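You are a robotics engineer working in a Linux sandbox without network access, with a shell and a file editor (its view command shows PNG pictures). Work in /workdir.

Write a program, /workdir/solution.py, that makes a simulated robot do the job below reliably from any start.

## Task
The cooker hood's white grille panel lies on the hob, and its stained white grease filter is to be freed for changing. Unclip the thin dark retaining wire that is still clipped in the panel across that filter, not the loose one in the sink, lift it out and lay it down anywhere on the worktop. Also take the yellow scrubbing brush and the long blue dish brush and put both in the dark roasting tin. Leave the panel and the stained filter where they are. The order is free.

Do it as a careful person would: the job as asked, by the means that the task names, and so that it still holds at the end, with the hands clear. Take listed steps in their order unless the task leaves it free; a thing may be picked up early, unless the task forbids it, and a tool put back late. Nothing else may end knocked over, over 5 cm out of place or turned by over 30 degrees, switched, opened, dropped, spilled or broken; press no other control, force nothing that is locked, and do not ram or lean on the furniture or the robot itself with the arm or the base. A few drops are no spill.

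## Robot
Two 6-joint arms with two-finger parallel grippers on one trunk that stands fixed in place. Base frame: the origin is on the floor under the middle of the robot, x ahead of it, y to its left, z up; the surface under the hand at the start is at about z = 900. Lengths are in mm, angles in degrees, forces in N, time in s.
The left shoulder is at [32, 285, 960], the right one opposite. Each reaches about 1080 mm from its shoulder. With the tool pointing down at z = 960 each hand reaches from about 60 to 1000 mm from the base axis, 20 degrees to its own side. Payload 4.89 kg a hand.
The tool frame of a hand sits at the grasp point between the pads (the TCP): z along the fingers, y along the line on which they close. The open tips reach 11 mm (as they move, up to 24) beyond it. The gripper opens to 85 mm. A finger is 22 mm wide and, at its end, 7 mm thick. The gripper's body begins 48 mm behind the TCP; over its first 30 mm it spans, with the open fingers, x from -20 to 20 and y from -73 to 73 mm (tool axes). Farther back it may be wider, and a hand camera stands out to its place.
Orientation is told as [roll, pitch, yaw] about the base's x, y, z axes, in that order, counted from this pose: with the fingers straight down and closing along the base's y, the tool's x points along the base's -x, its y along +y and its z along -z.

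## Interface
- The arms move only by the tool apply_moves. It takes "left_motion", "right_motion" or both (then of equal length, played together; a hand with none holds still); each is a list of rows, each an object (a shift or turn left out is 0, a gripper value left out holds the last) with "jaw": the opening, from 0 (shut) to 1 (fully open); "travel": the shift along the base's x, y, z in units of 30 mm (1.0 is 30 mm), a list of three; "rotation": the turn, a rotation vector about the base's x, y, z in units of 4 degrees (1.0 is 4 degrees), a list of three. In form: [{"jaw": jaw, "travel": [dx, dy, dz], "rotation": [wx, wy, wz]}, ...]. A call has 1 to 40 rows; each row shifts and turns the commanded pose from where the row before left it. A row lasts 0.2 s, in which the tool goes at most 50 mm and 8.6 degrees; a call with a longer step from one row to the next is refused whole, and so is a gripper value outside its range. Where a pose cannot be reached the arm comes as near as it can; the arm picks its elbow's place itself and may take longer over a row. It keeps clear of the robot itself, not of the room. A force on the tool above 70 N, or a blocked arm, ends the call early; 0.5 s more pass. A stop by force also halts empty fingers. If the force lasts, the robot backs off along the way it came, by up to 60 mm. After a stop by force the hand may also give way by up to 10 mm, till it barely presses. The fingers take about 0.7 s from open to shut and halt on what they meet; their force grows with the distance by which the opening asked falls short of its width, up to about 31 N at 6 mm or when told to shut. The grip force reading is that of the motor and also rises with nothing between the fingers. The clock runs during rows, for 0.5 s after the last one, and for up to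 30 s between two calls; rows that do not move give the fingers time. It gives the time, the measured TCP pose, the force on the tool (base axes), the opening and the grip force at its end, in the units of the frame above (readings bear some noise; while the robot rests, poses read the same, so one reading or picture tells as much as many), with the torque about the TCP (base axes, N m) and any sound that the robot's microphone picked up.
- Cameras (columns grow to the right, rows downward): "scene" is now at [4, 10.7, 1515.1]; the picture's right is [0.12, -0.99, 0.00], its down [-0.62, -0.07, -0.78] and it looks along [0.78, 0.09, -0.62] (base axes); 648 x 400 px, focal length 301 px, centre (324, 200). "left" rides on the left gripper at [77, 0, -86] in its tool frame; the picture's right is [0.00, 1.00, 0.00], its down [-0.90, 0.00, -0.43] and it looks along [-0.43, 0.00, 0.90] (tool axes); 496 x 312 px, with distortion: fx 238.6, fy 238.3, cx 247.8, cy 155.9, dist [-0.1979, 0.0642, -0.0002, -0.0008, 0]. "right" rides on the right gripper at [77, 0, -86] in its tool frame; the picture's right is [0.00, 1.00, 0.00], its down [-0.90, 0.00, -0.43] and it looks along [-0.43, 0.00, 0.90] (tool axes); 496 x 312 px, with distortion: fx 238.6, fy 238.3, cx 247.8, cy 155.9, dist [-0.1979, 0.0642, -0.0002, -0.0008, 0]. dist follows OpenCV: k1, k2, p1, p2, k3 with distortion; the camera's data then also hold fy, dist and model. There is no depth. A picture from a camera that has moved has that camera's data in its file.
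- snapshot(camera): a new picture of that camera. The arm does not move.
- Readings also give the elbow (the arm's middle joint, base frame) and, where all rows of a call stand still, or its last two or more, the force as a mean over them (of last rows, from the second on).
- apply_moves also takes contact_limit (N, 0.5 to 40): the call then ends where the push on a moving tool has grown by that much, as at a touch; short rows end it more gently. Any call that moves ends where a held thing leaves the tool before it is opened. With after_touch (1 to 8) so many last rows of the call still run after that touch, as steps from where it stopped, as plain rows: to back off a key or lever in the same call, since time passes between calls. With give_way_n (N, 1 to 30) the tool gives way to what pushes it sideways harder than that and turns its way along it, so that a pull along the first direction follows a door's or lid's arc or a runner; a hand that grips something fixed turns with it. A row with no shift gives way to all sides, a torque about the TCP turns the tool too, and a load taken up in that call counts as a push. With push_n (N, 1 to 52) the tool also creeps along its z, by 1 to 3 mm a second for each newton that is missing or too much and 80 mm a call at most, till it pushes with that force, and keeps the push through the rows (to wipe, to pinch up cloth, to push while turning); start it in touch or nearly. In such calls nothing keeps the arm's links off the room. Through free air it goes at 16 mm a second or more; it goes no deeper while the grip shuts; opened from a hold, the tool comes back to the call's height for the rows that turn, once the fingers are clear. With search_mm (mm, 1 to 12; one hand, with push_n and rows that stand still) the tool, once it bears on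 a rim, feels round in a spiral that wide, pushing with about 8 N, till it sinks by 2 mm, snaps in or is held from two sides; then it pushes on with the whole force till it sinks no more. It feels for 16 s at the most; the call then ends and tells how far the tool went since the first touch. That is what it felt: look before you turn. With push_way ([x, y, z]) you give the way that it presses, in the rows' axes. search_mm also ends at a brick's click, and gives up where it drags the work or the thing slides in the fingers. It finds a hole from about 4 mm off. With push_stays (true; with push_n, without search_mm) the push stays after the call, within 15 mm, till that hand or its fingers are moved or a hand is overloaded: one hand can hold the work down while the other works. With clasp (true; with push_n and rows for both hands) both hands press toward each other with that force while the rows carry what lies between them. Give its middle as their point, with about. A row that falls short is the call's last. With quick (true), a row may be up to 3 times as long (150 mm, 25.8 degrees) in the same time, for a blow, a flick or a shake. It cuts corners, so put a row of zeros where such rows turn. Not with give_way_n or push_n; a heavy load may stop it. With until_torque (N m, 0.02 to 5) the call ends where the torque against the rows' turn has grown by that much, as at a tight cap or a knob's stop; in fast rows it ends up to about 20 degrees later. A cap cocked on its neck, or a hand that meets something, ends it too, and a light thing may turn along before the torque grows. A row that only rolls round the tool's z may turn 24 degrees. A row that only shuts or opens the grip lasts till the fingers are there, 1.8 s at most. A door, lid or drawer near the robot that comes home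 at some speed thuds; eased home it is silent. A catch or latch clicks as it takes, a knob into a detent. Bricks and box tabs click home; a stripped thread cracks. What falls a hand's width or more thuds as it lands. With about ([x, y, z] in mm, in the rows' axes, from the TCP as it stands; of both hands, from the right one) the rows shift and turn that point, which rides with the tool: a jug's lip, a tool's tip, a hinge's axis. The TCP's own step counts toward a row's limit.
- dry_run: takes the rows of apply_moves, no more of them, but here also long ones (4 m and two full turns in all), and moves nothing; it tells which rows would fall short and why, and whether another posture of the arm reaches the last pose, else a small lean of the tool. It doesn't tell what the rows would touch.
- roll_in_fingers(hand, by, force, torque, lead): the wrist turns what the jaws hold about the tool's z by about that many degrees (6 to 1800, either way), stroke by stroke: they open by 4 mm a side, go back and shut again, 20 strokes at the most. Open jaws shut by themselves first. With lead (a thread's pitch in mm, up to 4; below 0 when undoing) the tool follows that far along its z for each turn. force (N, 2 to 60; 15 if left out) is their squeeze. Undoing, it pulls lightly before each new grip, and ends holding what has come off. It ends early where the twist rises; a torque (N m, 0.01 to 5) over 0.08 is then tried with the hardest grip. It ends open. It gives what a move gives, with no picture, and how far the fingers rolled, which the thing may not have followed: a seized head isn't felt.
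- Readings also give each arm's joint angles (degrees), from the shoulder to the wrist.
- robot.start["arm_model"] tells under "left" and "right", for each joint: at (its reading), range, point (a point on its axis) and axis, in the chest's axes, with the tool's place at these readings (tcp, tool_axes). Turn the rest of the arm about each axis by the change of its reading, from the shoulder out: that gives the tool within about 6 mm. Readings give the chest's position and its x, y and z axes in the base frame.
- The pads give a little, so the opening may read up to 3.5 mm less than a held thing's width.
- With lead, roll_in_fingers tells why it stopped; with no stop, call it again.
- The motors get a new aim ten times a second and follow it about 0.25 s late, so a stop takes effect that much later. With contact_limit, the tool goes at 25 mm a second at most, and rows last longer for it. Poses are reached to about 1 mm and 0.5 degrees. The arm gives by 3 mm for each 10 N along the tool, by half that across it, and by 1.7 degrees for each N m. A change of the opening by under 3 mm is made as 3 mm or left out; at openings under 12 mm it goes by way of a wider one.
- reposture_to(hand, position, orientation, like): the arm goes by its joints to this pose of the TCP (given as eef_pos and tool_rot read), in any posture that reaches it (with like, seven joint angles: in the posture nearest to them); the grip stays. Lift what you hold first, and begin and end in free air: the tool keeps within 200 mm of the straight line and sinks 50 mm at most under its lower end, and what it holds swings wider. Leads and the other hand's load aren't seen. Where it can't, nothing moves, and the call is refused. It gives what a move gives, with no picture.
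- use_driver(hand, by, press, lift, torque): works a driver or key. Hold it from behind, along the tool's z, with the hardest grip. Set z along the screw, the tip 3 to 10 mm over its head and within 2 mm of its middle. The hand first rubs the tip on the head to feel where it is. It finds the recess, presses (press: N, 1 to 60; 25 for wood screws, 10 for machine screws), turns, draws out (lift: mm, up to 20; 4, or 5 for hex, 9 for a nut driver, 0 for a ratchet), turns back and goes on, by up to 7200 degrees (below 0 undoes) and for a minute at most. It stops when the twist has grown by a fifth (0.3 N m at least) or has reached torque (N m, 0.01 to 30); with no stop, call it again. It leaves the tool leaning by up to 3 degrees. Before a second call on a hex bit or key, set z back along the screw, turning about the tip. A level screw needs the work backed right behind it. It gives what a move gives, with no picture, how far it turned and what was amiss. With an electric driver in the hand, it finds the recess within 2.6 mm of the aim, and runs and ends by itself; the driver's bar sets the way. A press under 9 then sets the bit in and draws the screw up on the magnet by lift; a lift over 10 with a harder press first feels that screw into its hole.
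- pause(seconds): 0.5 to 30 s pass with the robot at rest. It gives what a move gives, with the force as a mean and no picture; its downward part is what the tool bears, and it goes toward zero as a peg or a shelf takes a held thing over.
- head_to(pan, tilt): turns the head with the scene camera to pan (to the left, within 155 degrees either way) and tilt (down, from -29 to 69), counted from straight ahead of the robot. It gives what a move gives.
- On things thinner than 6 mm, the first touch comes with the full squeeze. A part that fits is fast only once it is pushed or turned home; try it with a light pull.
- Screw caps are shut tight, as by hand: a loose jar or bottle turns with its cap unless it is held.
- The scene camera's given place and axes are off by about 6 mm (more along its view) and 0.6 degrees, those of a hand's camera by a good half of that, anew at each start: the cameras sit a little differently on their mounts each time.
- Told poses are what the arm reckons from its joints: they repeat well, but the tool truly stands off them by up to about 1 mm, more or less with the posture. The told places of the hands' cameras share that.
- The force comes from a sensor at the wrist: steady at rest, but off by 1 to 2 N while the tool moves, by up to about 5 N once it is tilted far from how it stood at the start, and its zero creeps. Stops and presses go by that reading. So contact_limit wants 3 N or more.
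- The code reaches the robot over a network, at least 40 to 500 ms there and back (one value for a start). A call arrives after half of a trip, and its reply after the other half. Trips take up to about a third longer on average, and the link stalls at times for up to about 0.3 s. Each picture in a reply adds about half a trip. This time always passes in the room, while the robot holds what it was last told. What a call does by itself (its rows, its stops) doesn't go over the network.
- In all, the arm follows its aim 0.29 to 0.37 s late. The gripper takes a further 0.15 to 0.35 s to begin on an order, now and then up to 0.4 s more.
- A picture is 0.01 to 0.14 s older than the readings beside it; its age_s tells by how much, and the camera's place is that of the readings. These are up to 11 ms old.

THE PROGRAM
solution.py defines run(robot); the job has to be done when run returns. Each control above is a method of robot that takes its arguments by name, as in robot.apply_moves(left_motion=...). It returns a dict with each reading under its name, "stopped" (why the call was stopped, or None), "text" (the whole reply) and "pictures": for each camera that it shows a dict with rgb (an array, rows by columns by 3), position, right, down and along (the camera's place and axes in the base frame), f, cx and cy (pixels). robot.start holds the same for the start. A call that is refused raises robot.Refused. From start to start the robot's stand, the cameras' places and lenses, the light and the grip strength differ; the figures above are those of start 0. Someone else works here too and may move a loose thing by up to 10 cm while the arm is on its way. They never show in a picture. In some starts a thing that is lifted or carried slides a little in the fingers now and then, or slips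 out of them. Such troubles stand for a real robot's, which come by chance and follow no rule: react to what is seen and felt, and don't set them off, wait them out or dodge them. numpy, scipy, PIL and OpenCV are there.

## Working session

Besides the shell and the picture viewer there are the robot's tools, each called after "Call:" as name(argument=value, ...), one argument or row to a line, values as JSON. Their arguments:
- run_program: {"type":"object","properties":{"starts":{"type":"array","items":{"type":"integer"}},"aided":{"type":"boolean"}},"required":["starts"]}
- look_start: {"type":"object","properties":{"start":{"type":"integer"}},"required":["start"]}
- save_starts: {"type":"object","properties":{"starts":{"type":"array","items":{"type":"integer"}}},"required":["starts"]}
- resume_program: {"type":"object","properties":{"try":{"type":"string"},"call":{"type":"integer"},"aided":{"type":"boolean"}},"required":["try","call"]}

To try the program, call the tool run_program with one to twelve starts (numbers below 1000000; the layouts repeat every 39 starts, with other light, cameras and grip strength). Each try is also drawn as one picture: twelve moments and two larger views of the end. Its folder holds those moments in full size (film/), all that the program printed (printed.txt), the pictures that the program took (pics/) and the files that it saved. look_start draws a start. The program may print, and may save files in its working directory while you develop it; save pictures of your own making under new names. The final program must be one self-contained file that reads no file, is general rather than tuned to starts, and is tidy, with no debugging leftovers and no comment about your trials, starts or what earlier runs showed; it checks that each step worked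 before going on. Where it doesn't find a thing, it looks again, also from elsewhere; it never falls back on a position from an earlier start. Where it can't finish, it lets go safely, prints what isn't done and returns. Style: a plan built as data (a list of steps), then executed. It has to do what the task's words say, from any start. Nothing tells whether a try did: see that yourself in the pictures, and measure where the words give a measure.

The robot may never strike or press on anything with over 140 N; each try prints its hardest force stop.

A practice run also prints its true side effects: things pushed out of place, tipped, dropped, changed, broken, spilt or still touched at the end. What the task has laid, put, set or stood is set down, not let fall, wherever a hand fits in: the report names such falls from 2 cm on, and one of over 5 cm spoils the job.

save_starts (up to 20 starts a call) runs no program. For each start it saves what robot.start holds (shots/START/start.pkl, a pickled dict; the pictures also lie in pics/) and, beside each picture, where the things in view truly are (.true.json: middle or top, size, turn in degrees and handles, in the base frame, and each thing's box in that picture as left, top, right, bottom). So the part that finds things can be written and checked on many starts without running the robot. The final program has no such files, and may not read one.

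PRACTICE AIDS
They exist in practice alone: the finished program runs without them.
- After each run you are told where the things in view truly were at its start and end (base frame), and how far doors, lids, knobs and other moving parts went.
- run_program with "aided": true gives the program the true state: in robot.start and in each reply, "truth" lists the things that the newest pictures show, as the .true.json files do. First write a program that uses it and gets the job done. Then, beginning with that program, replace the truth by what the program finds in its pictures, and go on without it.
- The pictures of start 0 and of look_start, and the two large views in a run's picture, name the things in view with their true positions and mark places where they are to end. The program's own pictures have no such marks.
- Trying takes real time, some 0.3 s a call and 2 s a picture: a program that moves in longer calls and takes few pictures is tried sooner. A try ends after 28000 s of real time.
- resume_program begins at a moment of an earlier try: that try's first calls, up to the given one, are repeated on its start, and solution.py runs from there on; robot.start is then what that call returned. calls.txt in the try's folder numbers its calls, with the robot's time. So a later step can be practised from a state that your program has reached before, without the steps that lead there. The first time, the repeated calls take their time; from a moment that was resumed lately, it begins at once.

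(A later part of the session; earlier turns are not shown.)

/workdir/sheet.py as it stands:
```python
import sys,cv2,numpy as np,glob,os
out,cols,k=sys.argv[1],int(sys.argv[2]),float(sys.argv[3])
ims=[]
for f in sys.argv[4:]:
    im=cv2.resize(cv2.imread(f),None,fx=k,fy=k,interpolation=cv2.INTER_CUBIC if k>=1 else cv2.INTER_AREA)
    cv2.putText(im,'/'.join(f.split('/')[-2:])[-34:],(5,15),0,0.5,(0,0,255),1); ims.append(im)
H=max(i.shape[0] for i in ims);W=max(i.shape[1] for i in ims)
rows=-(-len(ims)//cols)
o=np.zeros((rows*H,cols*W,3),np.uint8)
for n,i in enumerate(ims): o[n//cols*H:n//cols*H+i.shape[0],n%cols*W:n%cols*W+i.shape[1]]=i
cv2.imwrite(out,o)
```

View /workdir/v/s18350.png

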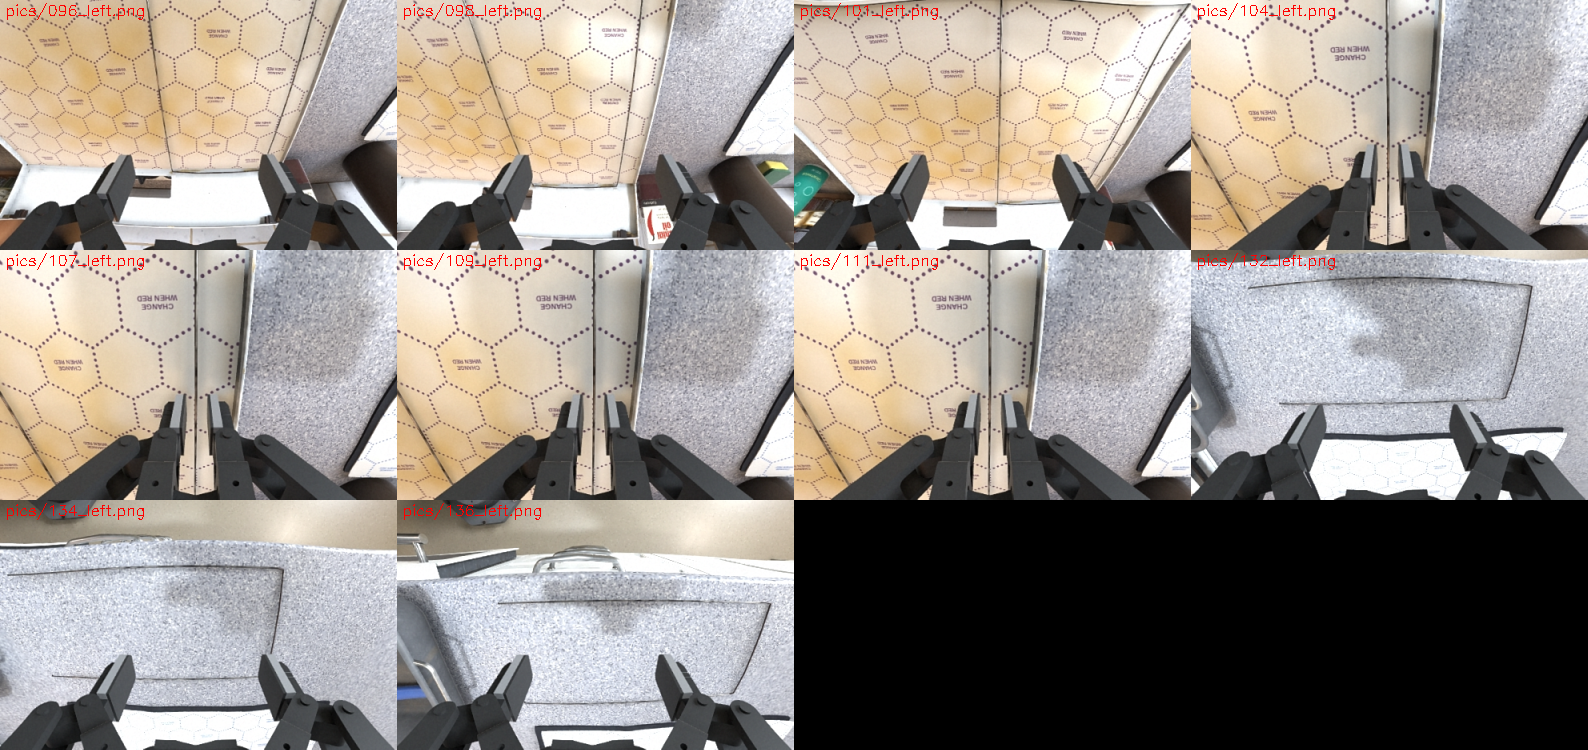

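Call:
run_program(
  starts=[31007,42118,53229,64330,75441,86552,97663,108774,219885,320996,431107,542218],
)

```text
start 31007: the program ran to its end; ended at 357 s after 174 calls; force stops 0; side effects: none; picture: runs/045_start31007/film.png
truly, at the start (base frame, mm): hood grille panel middle [882.0, 0.0, 998.0], turned -90.0 degrees; scrubbing brush middle [837.0, -120.0, 991.0], turned 0.0 degrees; roasting tin middle [505.0, 200.0, 932.0], turned -90.0 degrees; dish brush middle [917.0, -167.0, 990.0], turned -92.0 degrees; oven mode dial middle [347.0, 142.0, 806.0], turned to 0.0 degrees (shut 0.0, open 270.0)
truly, at the end (base frame, mm): hood grille panel middle [882.0, 1.0, 998.0], turned -90.0 degrees; scrubbing brush middle [460.0, 192.0, 946.0], turned -90.0 degrees; roasting tin middle [505.0, 200.0, 932.0], turned -90.0 degrees; dish brush middle [561.0, 193.0, 924.0], turned -90.0 degrees
truly, parts that move: oven mode dial turns from 0 (shut) to 270 (open) degrees: 0 at the start, 0 to 0 on the way, 0 at the end; spray trigger turns from 0 (shut) to 20 (open) degrees: -0 at the start, -0 to -0 on the way, -0 at the end; front left knob turns from 0 (shut) to 170 (open) degrees: 0 at the start, 0 to 0 on the way, 0 at the end; left slide bolt slides from 0 (shut) to 12 (open) mm: 0 at the start, 0 to 0 on the way, 0 at the end; back left knob turns from 0 (shut) to 170 (open) degrees: 0 at the start, 0 to 0 on the way, 0 at the end; back right knob turns from 0 (shut) to 170 (open) degrees: 0 at the start, 0 to 0 on the way, 0 at the end; front right knob turns from 0 (shut) to 170 (open) degrees: 0 at the start, 0 to 0 on the way, 0 at the end; top drawer unit drawer slides from 0 (shut) to 475 (open) mm: 0 at the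 start, 0 to 0 on the way, 0 at the end
put the scrubbing brush in the tin: it slipped out of the fingers
put the scrubbing brush in the tin: it slipped out of the fingers
put the scrubbing brush in the tin: it slipped out of the fingers
Done.

start 42118: the program ran to its end; ended at 263 s after 109 calls; force stops 0; side effects: none; picture: runs/045_start42118/film.png
truly, at the start (base frame, mm): hood grille panel middle [882.0, 0.0, 998.0], turned -90.0 degrees; scrubbing brush middle [837.0, -120.0, 991.0], turned 0.0 degrees; roasting tin middle [505.0, 200.0, 932.0], turned -90.0 degrees; dish brush middle [917.0, -167.0, 990.0], turned -92.0 degrees; front left knob middle [715.0, -262.0, 920.0], turned to 0.0 degrees (shut 0.0, open 170.0)
truly, at the end (base frame, mm): hood grille panel middle [882.0, 0.0, 998.0], turned -90.0 degrees; scrubbing brush middle [459.0, 201.0, 946.0], turned 90.0 degrees; roasting tin middle [505.0, 200.0, 932.0], turned -90.0 degrees; dish brush middle [559.0, 198.0, 924.0], turned -91.0 degrees
truly, parts that move: front left knob turns from 0 (shut) to 170 (open) degrees: 0 at the start, 0 to 0 on the way, 0 at the end; left slide bolt slides from 0 (shut) to 12 (open) mm: 0 at the start, 0 to 0 on the way, 0 at the end; spray trigger turns from 0 (shut) to 20 (open) degrees: -0 at the start, -0 to -0 on the way, -0 at the end; back left knob turns from 0 (shut) to 170 (open) degrees: 0 at the start, 0 to 0 on the way, 0 at the end; back right knob turns from 0 (shut) to 170 (open) degrees: 0 at the start, 0 to 0 on the way, 0 at the end; front right knob turns from 0 (shut) to 170 (open) degrees: 0 at the start, 0 to 0 on the way, 0 at the end; oven mode dial turns from 0 (shut) to 270 (open) degrees: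 0 at the start, 0 to 0 on the way, 0 at the end; top drawer unit drawer slides from 0 (shut) to 475 (open) mm: 0 at the start, 0 to 0 on the way, 0 at the end
Done.

start 53229: the program ran to its end; ended at 315 s after 152 calls; force stops 0; side effects: none; picture: runs/045_start53229/film.png
truly, at the start (base frame, mm): hood grille panel middle [932.0, 0.0, 998.0], turned -90.0 degrees; scrubbing brush middle [887.0, -120.0, 991.0], turned 0.0 degrees; roasting tin middle [555.0, 200.0, 932.0], turned -90.0 degrees; dish brush middle [967.0, -167.0, 990.0], turned -92.0 degrees; oven mode dial middle [397.0, 142.0, 806.0], turned to 0.0 degrees (shut 0.0, open 270.0); front left knob middle [765.0, -262.0, 920.0], turned to 0.0 degrees (shut 0.0, open 170.0); oven temperature dial middle [397.0, -198.0, 806.0], turned to 0.0 degrees (shut 0.0, open 260.0)
truly, at the end (base frame, mm): hood grille panel middle [932.0, 0.0, 998.0], turned -90.0 degrees; scrubbing brush middle [508.0, 196.0, 946.0], turned 90.0 degrees; roasting tin middle [555.0, 200.0, 932.0], turned -90.0 degrees; dish brush middle [609.0, 190.0, 924.0], turned -92.0 degrees
truly, parts that move: oven mode dial turns from 0 (shut) to 270 (open) degrees: 0 at the start, 0 to 0 on the way, 0 at the end; front left knob turns from 0 (shut) to 170 (open) degrees: 0 at the start, 0 to 0 on the way, 0 at the end; oven temperature dial turns from 0 (shut) to 260 (open) degrees: 0 at the start, 0 to 0 on the way, 0 at the end; left slide bolt slides from 0 (shut) to 12 (open) mm: 0 at the start, 0 to 0 on the way, 0 at the end; spray trigger turns from 0 (shut) to 20 (open) degrees: -0 at the start, -0 to -0 on the way, -0 at the end; back left knob turns from 0 (shut) to 170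 (open) degrees: 0 at the start, 0 to 0 on the way, 0 at the end; front right knob turns from 0 (shut) to 170 (open) degrees: 0 at the start, 0 to 0 on the way, 0 at the end; back right knob turns from 0 (shut) to 170 (open) degrees: 0 at the start, 0 to 0 on the way, 0 at the end
put the dish brush in the tin: it slipped out of the fingers
put the dish brush in the tin: it slipped out of the fingers
Done.

start 64330: the program ran to its end; ended at 250 s after 108 calls; force stops 0; side effects: none; picture: runs/045_start64330/film.png
truly, at the start (base frame, mm): hood grille panel middle [932.0, 0.0, 998.0], turned -90.0 degrees; scrubbing brush middle [887.0, -120.0, 991.0], turned 0.0 degrees; roasting tin middle [555.0, 200.0, 932.0], turned -90.0 degrees; dish brush middle [967.0, -167.0, 990.0], turned -92.0 degrees; oven mode dial middle [397.0, 142.0, 806.0], turned to 0.0 degrees (shut 0.0, open 270.0)
truly, at the end (base frame, mm): hood grille panel middle [932.0, 0.0, 998.0], turned -90.0 degrees; scrubbing brush middle [509.0, 194.0, 946.0], turned 90.0 degrees; roasting tin middle [555.0, 200.0, 932.0], turned -90.0 degrees; dish brush middle [610.0, 192.0, 924.0], turned -93.0 degrees
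truly, parts that move: oven mode dial turns from 0 (shut) to 270 (open) degrees: 0 at the start, 0 to 0 on the way, 0 at the end; front left knob turns from 0 (shut) to 170 (open) degrees: 0 at the start, 0 to 0 on the way, 0 at the end; left slide bolt slides from 0 (shut) to 12 (open) mm: 0 at the start, 0 to 0 on the way, 0 at the end; spray trigger turns from 0 (shut) to 20 (open) degrees: -0 at the start, -0 to -0 on the way, -0 at the end; back left knob turns from 0 (shut) to 170 (open) degrees: 0 at the start, 0 to 0 on the way, 0 at the end; front right knob turns from 0 (shut) to 170 (open) degrees: 0 at the start, 0 to 0 on the way, 0 at the end; top drawer unit drawer slides from 0 (shut) to 475 (open) mm: 0 at the start, 0 to 0 on the way, 0 at the end; oven temperature dial turns from 0 (shut) to 260 (open) degrees: 0 at the start, 0 to 0 on the way, 0 at the end
Done.

start 75441: the program ran to its end; ended at 274 s after 112 calls; force stops 0; side effects: none; picture: runs/045_start75441/film.png
truly, at the start (base frame, mm): hood grille panel middle [882.0, -50.0, 998.0], turned -90.0 degrees; scrubbing brush middle [837.0, -170.0, 991.0], turned 0.0 degrees; roasting tin middle [505.0, 150.0, 932.0], turned -90.0 degrees; dish brush middle [917.0, -217.0, 990.0], turned -92.0 degrees; oven mode dial middle [347.0, 92.0, 806.0], turned to 0.0 degrees (shut 0.0, open 270.0)
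truly, at the end (base frame, mm): hood grille panel middle [882.0, -51.0, 998.0], turned -90.0 degrees; scrubbing brush middle [461.0, 142.0, 946.0], turned 90.0 degrees; roasting tin middle [505.0, 150.0, 932.0], turned -90.0 degrees; dish brush middle [564.0, 142.0, 924.0], turned -91.0 degrees
truly, parts that move: oven mode dial turns from 0 (shut) to 270 (open) degrees: 0 at the start, 0 to 0 on the way, 0 at the end; spray trigger turns from 0 (shut) to 20 (open) degrees: -0 at the start, -0 to -0 on the way, -0 at the end; front left knob turns from 0 (shut) to 170 (open) degrees: 0 at the start, 0 to 0 on the way, 0 at the end; left slide bolt slides from 0 (shut) to 12 (open) mm: 0 at the start, 0 to 0 on the way, 0 at the end; back left knob turns from 0 (shut) to 170 (open) degrees: 0 at the start, 0 to 0 on the way, 0 at the end; back right knob turns from 0 (shut) to 170 (open) degrees: 0 at the start, 0 to 0 on the way, 0 at the end; front right knob turns from 0 (shut) to 170 (open) degrees: 0 at the start, 0 to 0 on the way, 0 at the end; top drawer unit drawer slides from 0 (shut) to 475 (open) mm: 0 at the start, 0 to 0 on the way, 0 at the end
Done.

start 86552: the program ran to its end; ended at 233 s after 108 calls; force stops 0; side effects: none; picture: runs/045_start86552/film.png
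truly, at the start (base frame, mm): hood grille panel middle [882.0, 0.0, 998.0], turned -90.0 degrees; scrubbing brush middle [837.0, -120.0, 991.0], turned 0.0 degrees; roasting tin middle [505.0, 200.0, 932.0], turned -90.0 degrees; dish brush middle [917.0, -167.0, 990.0], turned -92.0 degrees; oven mode dial middle [347.0, 142.0, 806.0], turned to 0.0 degrees (shut 0.0, open 270.0); front left knob middle [715.0, -262.0, 920.0], turned to 0.0 degrees (shut 0.0, open 170.0)
truly, at the end (base frame, mm): hood grille panel middle [882.0, 0.0, 998.0], turned -90.0 degrees; scrubbing brush middle [463.0, 198.0, 946.0], turned 90.0 degrees; roasting tin middle [505.0, 200.0, 932.0], turned -90.0 degrees; dish brush middle [564.0, 195.0, 924.0], turned -90.0 degrees
truly, parts that move: oven mode dial turns from 0 (shut) to 270 (open) degrees: 0 at the start, 0 to 0 on the way, 0 at the end; front left knob turns from 0 (shut) to 170 (open) degrees: 0 at the start, 0 to 0 on the way, 0 at the end; left slide bolt slides from 0 (shut) to 12 (open) mm: 0 at the start, 0 to 0 on the way, -0 at the end; spray trigger turns from 0 (shut) to 20 (open) degrees: -0 at the start, -0 to -0 on the way, -0 at the end; back left knob turns from 0 (shut) to 170 (open) degrees: 0 at the start, 0 to 0 on the way, 0 at the end; back right knob turns from 0 (shut) to 170 (open) degrees: 0 at the start, 0 to 0 on the way, 0 at the end; front right knob turns from 0 (shut) to 170 (open) degrees: 0 at the start, 0 to 0 on the way, 0 at the end; top drawer unit drawer slides from 0 (shut) to 475 (open) mm: 0 at the start, 0 to 0 on the way, 0 at the end
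Done.

start 97663: the program ran to its end; ended at 252 s after 108 calls; force stops 0; side effects: none; picture: runs/045_start97663/film.png
truly, at the start (base frame, mm): hood grille panel middle [932.0, 0.0, 998.0], turned -90.0 degrees; scrubbing brush middle [887.0, -120.0, 991.0], turned 0.0 degrees; roasting tin middle [555.0, 200.0, 932.0], turned -90.0 degrees; dish brush middle [967.0, -167.0, 990.0], turned -92.0 degrees; oven mode dial middle [397.0, 142.0, 806.0], turned to 0.0 degrees (shut 0.0, open 270.0)
truly, at the end (base frame, mm): hood grille panel middle [932.0, 0.0, 998.0], turned -90.0 degrees; scrubbing brush middle [507.0, 192.0, 946.0], turned 90.0 degrees; roasting tin middle [555.0, 200.0, 932.0], turned -90.0 degrees; dish brush middle [606.0, 192.0, 924.0], turned -98.0 degrees
truly, parts that move: oven mode dial turns from 0 (shut) to 270 (open) degrees: 0 at the start, 0 to 0 on the way, 0 at the end; left slide bolt slides from 0 (shut) to 12 (open) mm: 0 at the start, 0 to 0 on the way, 0 at the end; spray trigger turns from 0 (shut) to 20 (open) degrees: -0 at the start, -0 to -0 on the way, -0 at the end; back left knob turns from 0 (shut) to 170 (open) degrees: 0 at the start, 0 to 0 on the way, 0 at the end; front right knob turns from 0 (shut) to 170 (open) degrees: 0 at the start, 0 to 0 on the way, 0 at the end; top drawer unit drawer slides from 0 (shut) to 475 (open) mm: 0 at the start, 0 to 0 on the way, 0 at the end; oven temperature dial turns from 0 (shut) to 260 (open) degrees: 0 at the start, 0 to 0 on the way, 0 at the end; right slide bolt slides from 0 (shut) to 12 (open) mm: 0 at the start, 0 to 0 on the way, 0 at the end
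Done.

start 108774: the program ran to its end; ended at 242 s after 108 calls; force stops 0; side effects: none; picture: runs/045_start108774/film.png
truly, at the start (base frame, mm): hood grille panel middle [882.0, -50.0, 998.0], turned -90.0 degrees; scrubbing brush middle [837.0, -170.0, 991.0], turned 0.0 degrees; roasting tin middle [505.0, 150.0, 932.0], turned -90.0 degrees; dish brush middle [917.0, -217.0, 990.0], turned -92.0 degrees; oven temperature dial middle [347.0, -248.0, 806.0], turned to 0.0 degrees (shut 0.0, open 260.0)
truly, at the end (base frame, mm): hood grille panel middle [882.0, -49.0, 998.0], turned -90.0 degrees; scrubbing brush middle [461.0, 143.0, 946.0], turned 90.0 degrees; roasting tin middle [505.0, 150.0, 932.0], turned -90.0 degrees; dish brush middle [563.0, 141.0, 924.0], turned -90.0 degrees
truly, parts that move: oven temperature dial turns from 0 (shut) to 260 (open) degrees: 0 at the start, 0 to 0 on the way, 0 at the end; spray trigger turns from 0 (shut) to 20 (open) degrees: -0 at the start, -0 to -0 on the way, -0 at the end; front left knob turns from 0 (shut) to 170 (open) degrees: 0 at the start, 0 to 0 on the way, 0 at the end; left slide bolt slides from 0 (shut) to 12 (open) mm: 0 at the start, 0 to 0 on the way, -0 at the end; back left knob turns from 0 (shut) to 170 (open) degrees: 0 at the start, 0 to 0 on the way, 0 at the end; back right knob turns from 0 (shut) to 170 (open) degrees: 0 at the start, 0 to 0 on the way, 0 at the end; front right knob turns from 0 (shut) to 170 (open) degrees: 0 at the start, 0 to 0 on the way, 0 at the end; oven mode dial turns from 0 (shut) to 270 (open) degrees: 0 at the start, 0 to 0 on the way, 0 at the end
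Done.

start 219885: the program ran to its end; ended at 237 s after 110 calls; force stops 0; side effects: none; picture: runs/045_start219885/film.png
truly, at the start (base frame, mm): hood grille panel middle [882.0, -50.0, 998.0], turned -90.0 degrees; scrubbing brush middle [837.0, -170.0, 991.0], turned 0.0 degrees; roasting tin middle [505.0, 150.0, 932.0], turned -90.0 degrees; dish brush middle [917.0, -217.0, 990.0], turned -92.0 degrees; oven mode dial middle [347.0, 92.0, 806.0], turned to 0.0 degrees (shut 0.0, open 270.0)
truly, at the end (base frame, mm): hood grille panel middle [882.0, -50.0, 998.0], turned -90.0 degrees; scrubbing brush middle [458.0, 153.0, 946.0], turned 90.0 degrees; roasting tin middle [505.0, 150.0, 932.0], turned -90.0 degrees; dish brush middle [559.0, 150.0, 924.0], turned -91.0 degrees
truly, parts that move: oven mode dial turns from 0 (shut) to 270 (open) degrees: 0 at the start, 0 to 0 on the way, 0 at the end; front left knob turns from 0 (shut) to 170 (open) degrees: 0 at the start, 0 to 0 on the way, 0 at the end; left slide bolt slides from 0 (shut) to 12 (open) mm: 0 at the start, 0 to 0 on the way, 0 at the end; spray trigger turns from 0 (shut) to 20 (open) degrees: -0 at the start, -0 to -0 on the way, -0 at the end; back left knob turns from 0 (shut) to 170 (open) degrees: 0 at the start, 0 to 0 on the way, 0 at the end; back right knob turns from 0 (shut) to 170 (open) degrees: 0 at the start, 0 to 0 on the way, 0 at the end; front right knob turns from 0 (shut) to 170 (open) degrees: 0 at the start, 0 to 0 on the way, 0 at the end; top drawer unit drawer slides from 0 (shut) to 475 (open) mm: 0 at the start, 0 to 0 on the way, 0 at the end
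Done.

start 320996: the program ran to its end; ended at 265 s after 112 calls; force stops 0; side effects: none; picture: runs/045_start320996/film.png
truly, at the start (base frame, mm): hood grille panel middle [882.0, 0.0, 998.0], turned -90.0 degrees; scrubbing brush middle [837.0, -120.0, 991.0], turned 0.0 degrees; roasting tin middle [505.0, 200.0, 932.0], turned -90.0 degrees; dish brush middle [917.0, -167.0, 990.0], turned -92.0 degrees
truly, at the end (base frame, mm): hood grille panel middle [882.0, 0.0, 998.0], turned -90.0 degrees; scrubbing brush middle [460.0, 198.0, 946.0], turned 90.0 degrees; roasting tin middle [505.0, 200.0, 932.0], turned -90.0 degrees; dish brush middle [557.0, 193.0, 924.0], turned -96.0 degrees
truly, parts that move: oven mode dial turns from 0 (shut) to 270 (open) degrees: 0 at the start, 0 to 0 on the way, 0 at the end; left slide bolt slides from 0 (shut) to 12 (open) mm: 0 at the start, 0 to 0 on the way, 0 at the end; spray trigger turns from 0 (shut) to 20 (open) degrees: -0 at the start, -0 to -0 on the way, -0 at the end; back left knob turns from 0 (shut) to 170 (open) degrees: 0 at the start, 0 to 0 on the way, 0 at the end; back right knob turns from 0 (shut) to 170 (open) degrees: 0 at the start, 0 to 0 on the way, 0 at the end; front right knob turns from 0 (shut) to 170 (open) degrees: 0 at the start, 0 to 0 on the way, 0 at the end; front left knob turns from 0 (shut) to 170 (open) degrees: 0 at the start, 0 to 0 on the way, 0 at the end; oven temperature dial turns from 0 (shut) to 260 (open) degrees: 0 at the start, 0 to 0 on the way, 0 at the end
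Done.

start 431107: the program ran to its end; ended at 318 s after 133 calls; force stops 0; side effects: none; picture: runs/045_start431107/film.png
truly, at the start (base frame, mm): hood grille panel middle [932.0, 0.0, 998.0], turned -90.0 degrees; scrubbing brush middle [887.0, -120.0, 991.0], turned 0.0 degrees; roasting tin middle [555.0, 200.0, 932.0], turned -90.0 degrees; dish brush middle [967.0, -167.0, 990.0], turned -92.0 degrees; oven temperature dial middle [397.0, -198.0, 806.0], turned to 0.0 degrees (shut 0.0, open 260.0); oven mode dial middle [397.0, 142.0, 806.0], turned to 0.0 degrees (shut 0.0, open 270.0); retaining wire middle [911.0, 147.0, 954.0], turned -90.0 degrees
truly, at the end (base frame, mm): hood grille panel middle [933.0, 1.0, 998.0], turned -90.0 degrees; scrubbing brush middle [514.0, 208.0, 946.0], turned 90.0 degrees; roasting tin middle [555.0, 200.0, 932.0], turned -90.0 degrees; dish brush middle [595.0, 196.0, 921.0], turned 103.0 degrees
truly, parts that move: oven temperature dial turns from 0 (shut) to 260 (open) degrees: 0 at the start, 0 to 0 on the way, 0 at the end; oven mode dial turns from 0 (shut) to 270 (open) degrees: 0 at the start, 0 to 0 on the way, 0 at the end; front left knob turns from 0 (shut) to 170 (open) degrees: 0 at the start, 0 to 0 on the way, 0 at the end; left slide bolt slides from 0 (shut) to 12 (open) mm: 0 at the start, 0 to 0 on the way, 0 at the end; spray trigger turns from 0 (shut) to 20 (open) degrees: -0 at the start, -0 to -0 on the way, -0 at the end; back left knob turns from 0 (shut) to 170 (open) degrees: 0 at the start, 0 to 0 on the way, 0 at the end; front right knob turns from 0 (shut) to 170 (open) degrees: 0 at the start, 0 to 0 on the way, 0 at the end; right slide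 bolt slides from 0 (shut) to 12 (open) mm: 0 at the start, 0 to 0 on the way, 0 at the end
put the dish brush in the tin: it slipped out of the fingers
Done.

start 542218: the program ran to its end; ended at 321 s after 148 calls; force stops 0; side effects: none; picture: runs/045_start542218/film.png
truly, at the start (base frame, mm): hood grille panel middle [932.0, 0.0, 998.0], turned -90.0 degrees; scrubbing brush middle [887.0, -120.0, 991.0], turned 0.0 degrees; roasting tin middle [555.0, 200.0, 932.0], turned -90.0 degrees; dish brush middle [967.0, -167.0, 990.0], turned -92.0 degrees; front left knob middle [765.0, -262.0, 920.0], turned to 0.0 degrees (shut 0.0, open 170.0); oven mode dial middle [397.0, 142.0, 806.0], turned to 0.0 degrees (shut 0.0, open 270.0); oven temperature dial middle [397.0, -198.0, 806.0], turned to 0.0 degrees (shut 0.0, open 260.0)
truly, at the end (base frame, mm): hood grille panel middle [932.0, -1.0, 998.0], turned -90.0 degrees; scrubbing brush middle [506.0, 191.0, 946.0], turned -90.0 degrees; roasting tin middle [555.0, 200.0, 932.0], turned -90.0 degrees; dish brush middle [609.0, 193.0, 924.0], turned -92.0 degrees
truly, parts that move: front left knob turns from 0 (shut) to 170 (open) degrees: 0 at the start, 0 to 0 on the way, 0 at the end; oven mode dial turns from 0 (shut) to 270 (open) degrees: 0 at the start, 0 to 0 on the way, 0 at the end; oven temperature dial turns from 0 (shut) to 260 (open) degrees: 0 at the start, 0 to 0 on the way, 0 at the end; left slide bolt slides from 0 (shut) to 12 (open) mm: 0 at the start, 0 to 0 on the way, -0 at the end; spray trigger turns from 0 (shut) to 20 (open) degrees: -0 at the start, -0 to -0 on the way, -0 at the end; back left knob turns from 0 (shut) to 170 (open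) degrees: 0 at the start, 0 to 0 on the way, 0 at the end; back right knob turns from 0 (shut) to 170 (open) degrees: 0 at the start, 0 to 0 on the way, 0 at the end; front right knob turns from 0 (shut) to 170 (open) degrees: 0 at the start, 0 to 0 on the way, 0 at the end
put the dish brush in the tin: it slipped out of the fingers
put the scrubbing brush in the tin: it slipped out of the fingers
Done.
```

```bash
cd /workdir && ls -d runs/045_* | tr '\n' ' '; python3 sheet.py v/end045.png 4 0.8 $(for d in runs/045_*; do ls $d/pics/*_left.png | tail -3 | head -1; done); python3 sheet.py v/sc045.png 4 0.7 $(for d in runs/045_*; do ls $d/pics/*_scene.png | tail -1; done); python3 - <<'E'
import glob,cv2,numpy as np
def tile(d,f,k=0.75):
    im=cv2.imread(f)[50:300,200:540]; im=cv2.resize(im,None,fx=k,fy=k,interpolation=cv2.INTER_AREA)
    cv2.putText(im,d.split('start')[1]+' '+f.split('/')[-1][:3],(3,14),0,.5,(0,0,255),1); return im
rows=[]
for s in (31007,53229,431107,542218):
    d=f'/workdir/runs/045_start{s}'
    fs=sorted(glob.glob(d+'/pics/*_scene.png'))[3:]
    t=[tile(d,f) for f in fs]
    t=t[:21]+[np.zeros_like(t[0])]*(-len(t[:21])%7)
    rows+=[np.hstack(t[i:i+7]) for i in range(0,len(t),7)]
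    print(s,len(fs))
cv2.imwrite('/workdir/v/slip045.png',np.vstack(rows))
rows=[]
for d in sorted(glob.glob('/workdir/runs/045_*')):
    if int(d.split('start')[1]) in (31007,53229,431107,542218): continue
    s=sorted(glob.glob(d+'/pics/*_scene.png'))
    tiles=[]
    for k in (3,8):
        im=cv2.imread(s[k])[60:240,290:530]
        cv2.putText(im,d.split('start')[1]+' '+s[k].split('/')[-1][:3],(3,14),0,.5,(0,0,255),1); tiles.append(im)
    rows.append(np.hstack(tiles))
cv2.imwrite('/workdir/v/y045.png',np.vstack([np.hstack(rows[i:i+4]) for i in range(0,8,4)]))
E
```

```text
runs/045_start108774 runs/045_start219885 runs/045_start31007 runs/045_start320996 runs/045_start42118 runs/045_start431107 runs/045_start53229 runs/045_start542218 runs/045_start64330 runs/045_start75441 runs/045_start86552 runs/045_start97663 31007 23
53229 20
431107 17
542218 20
```

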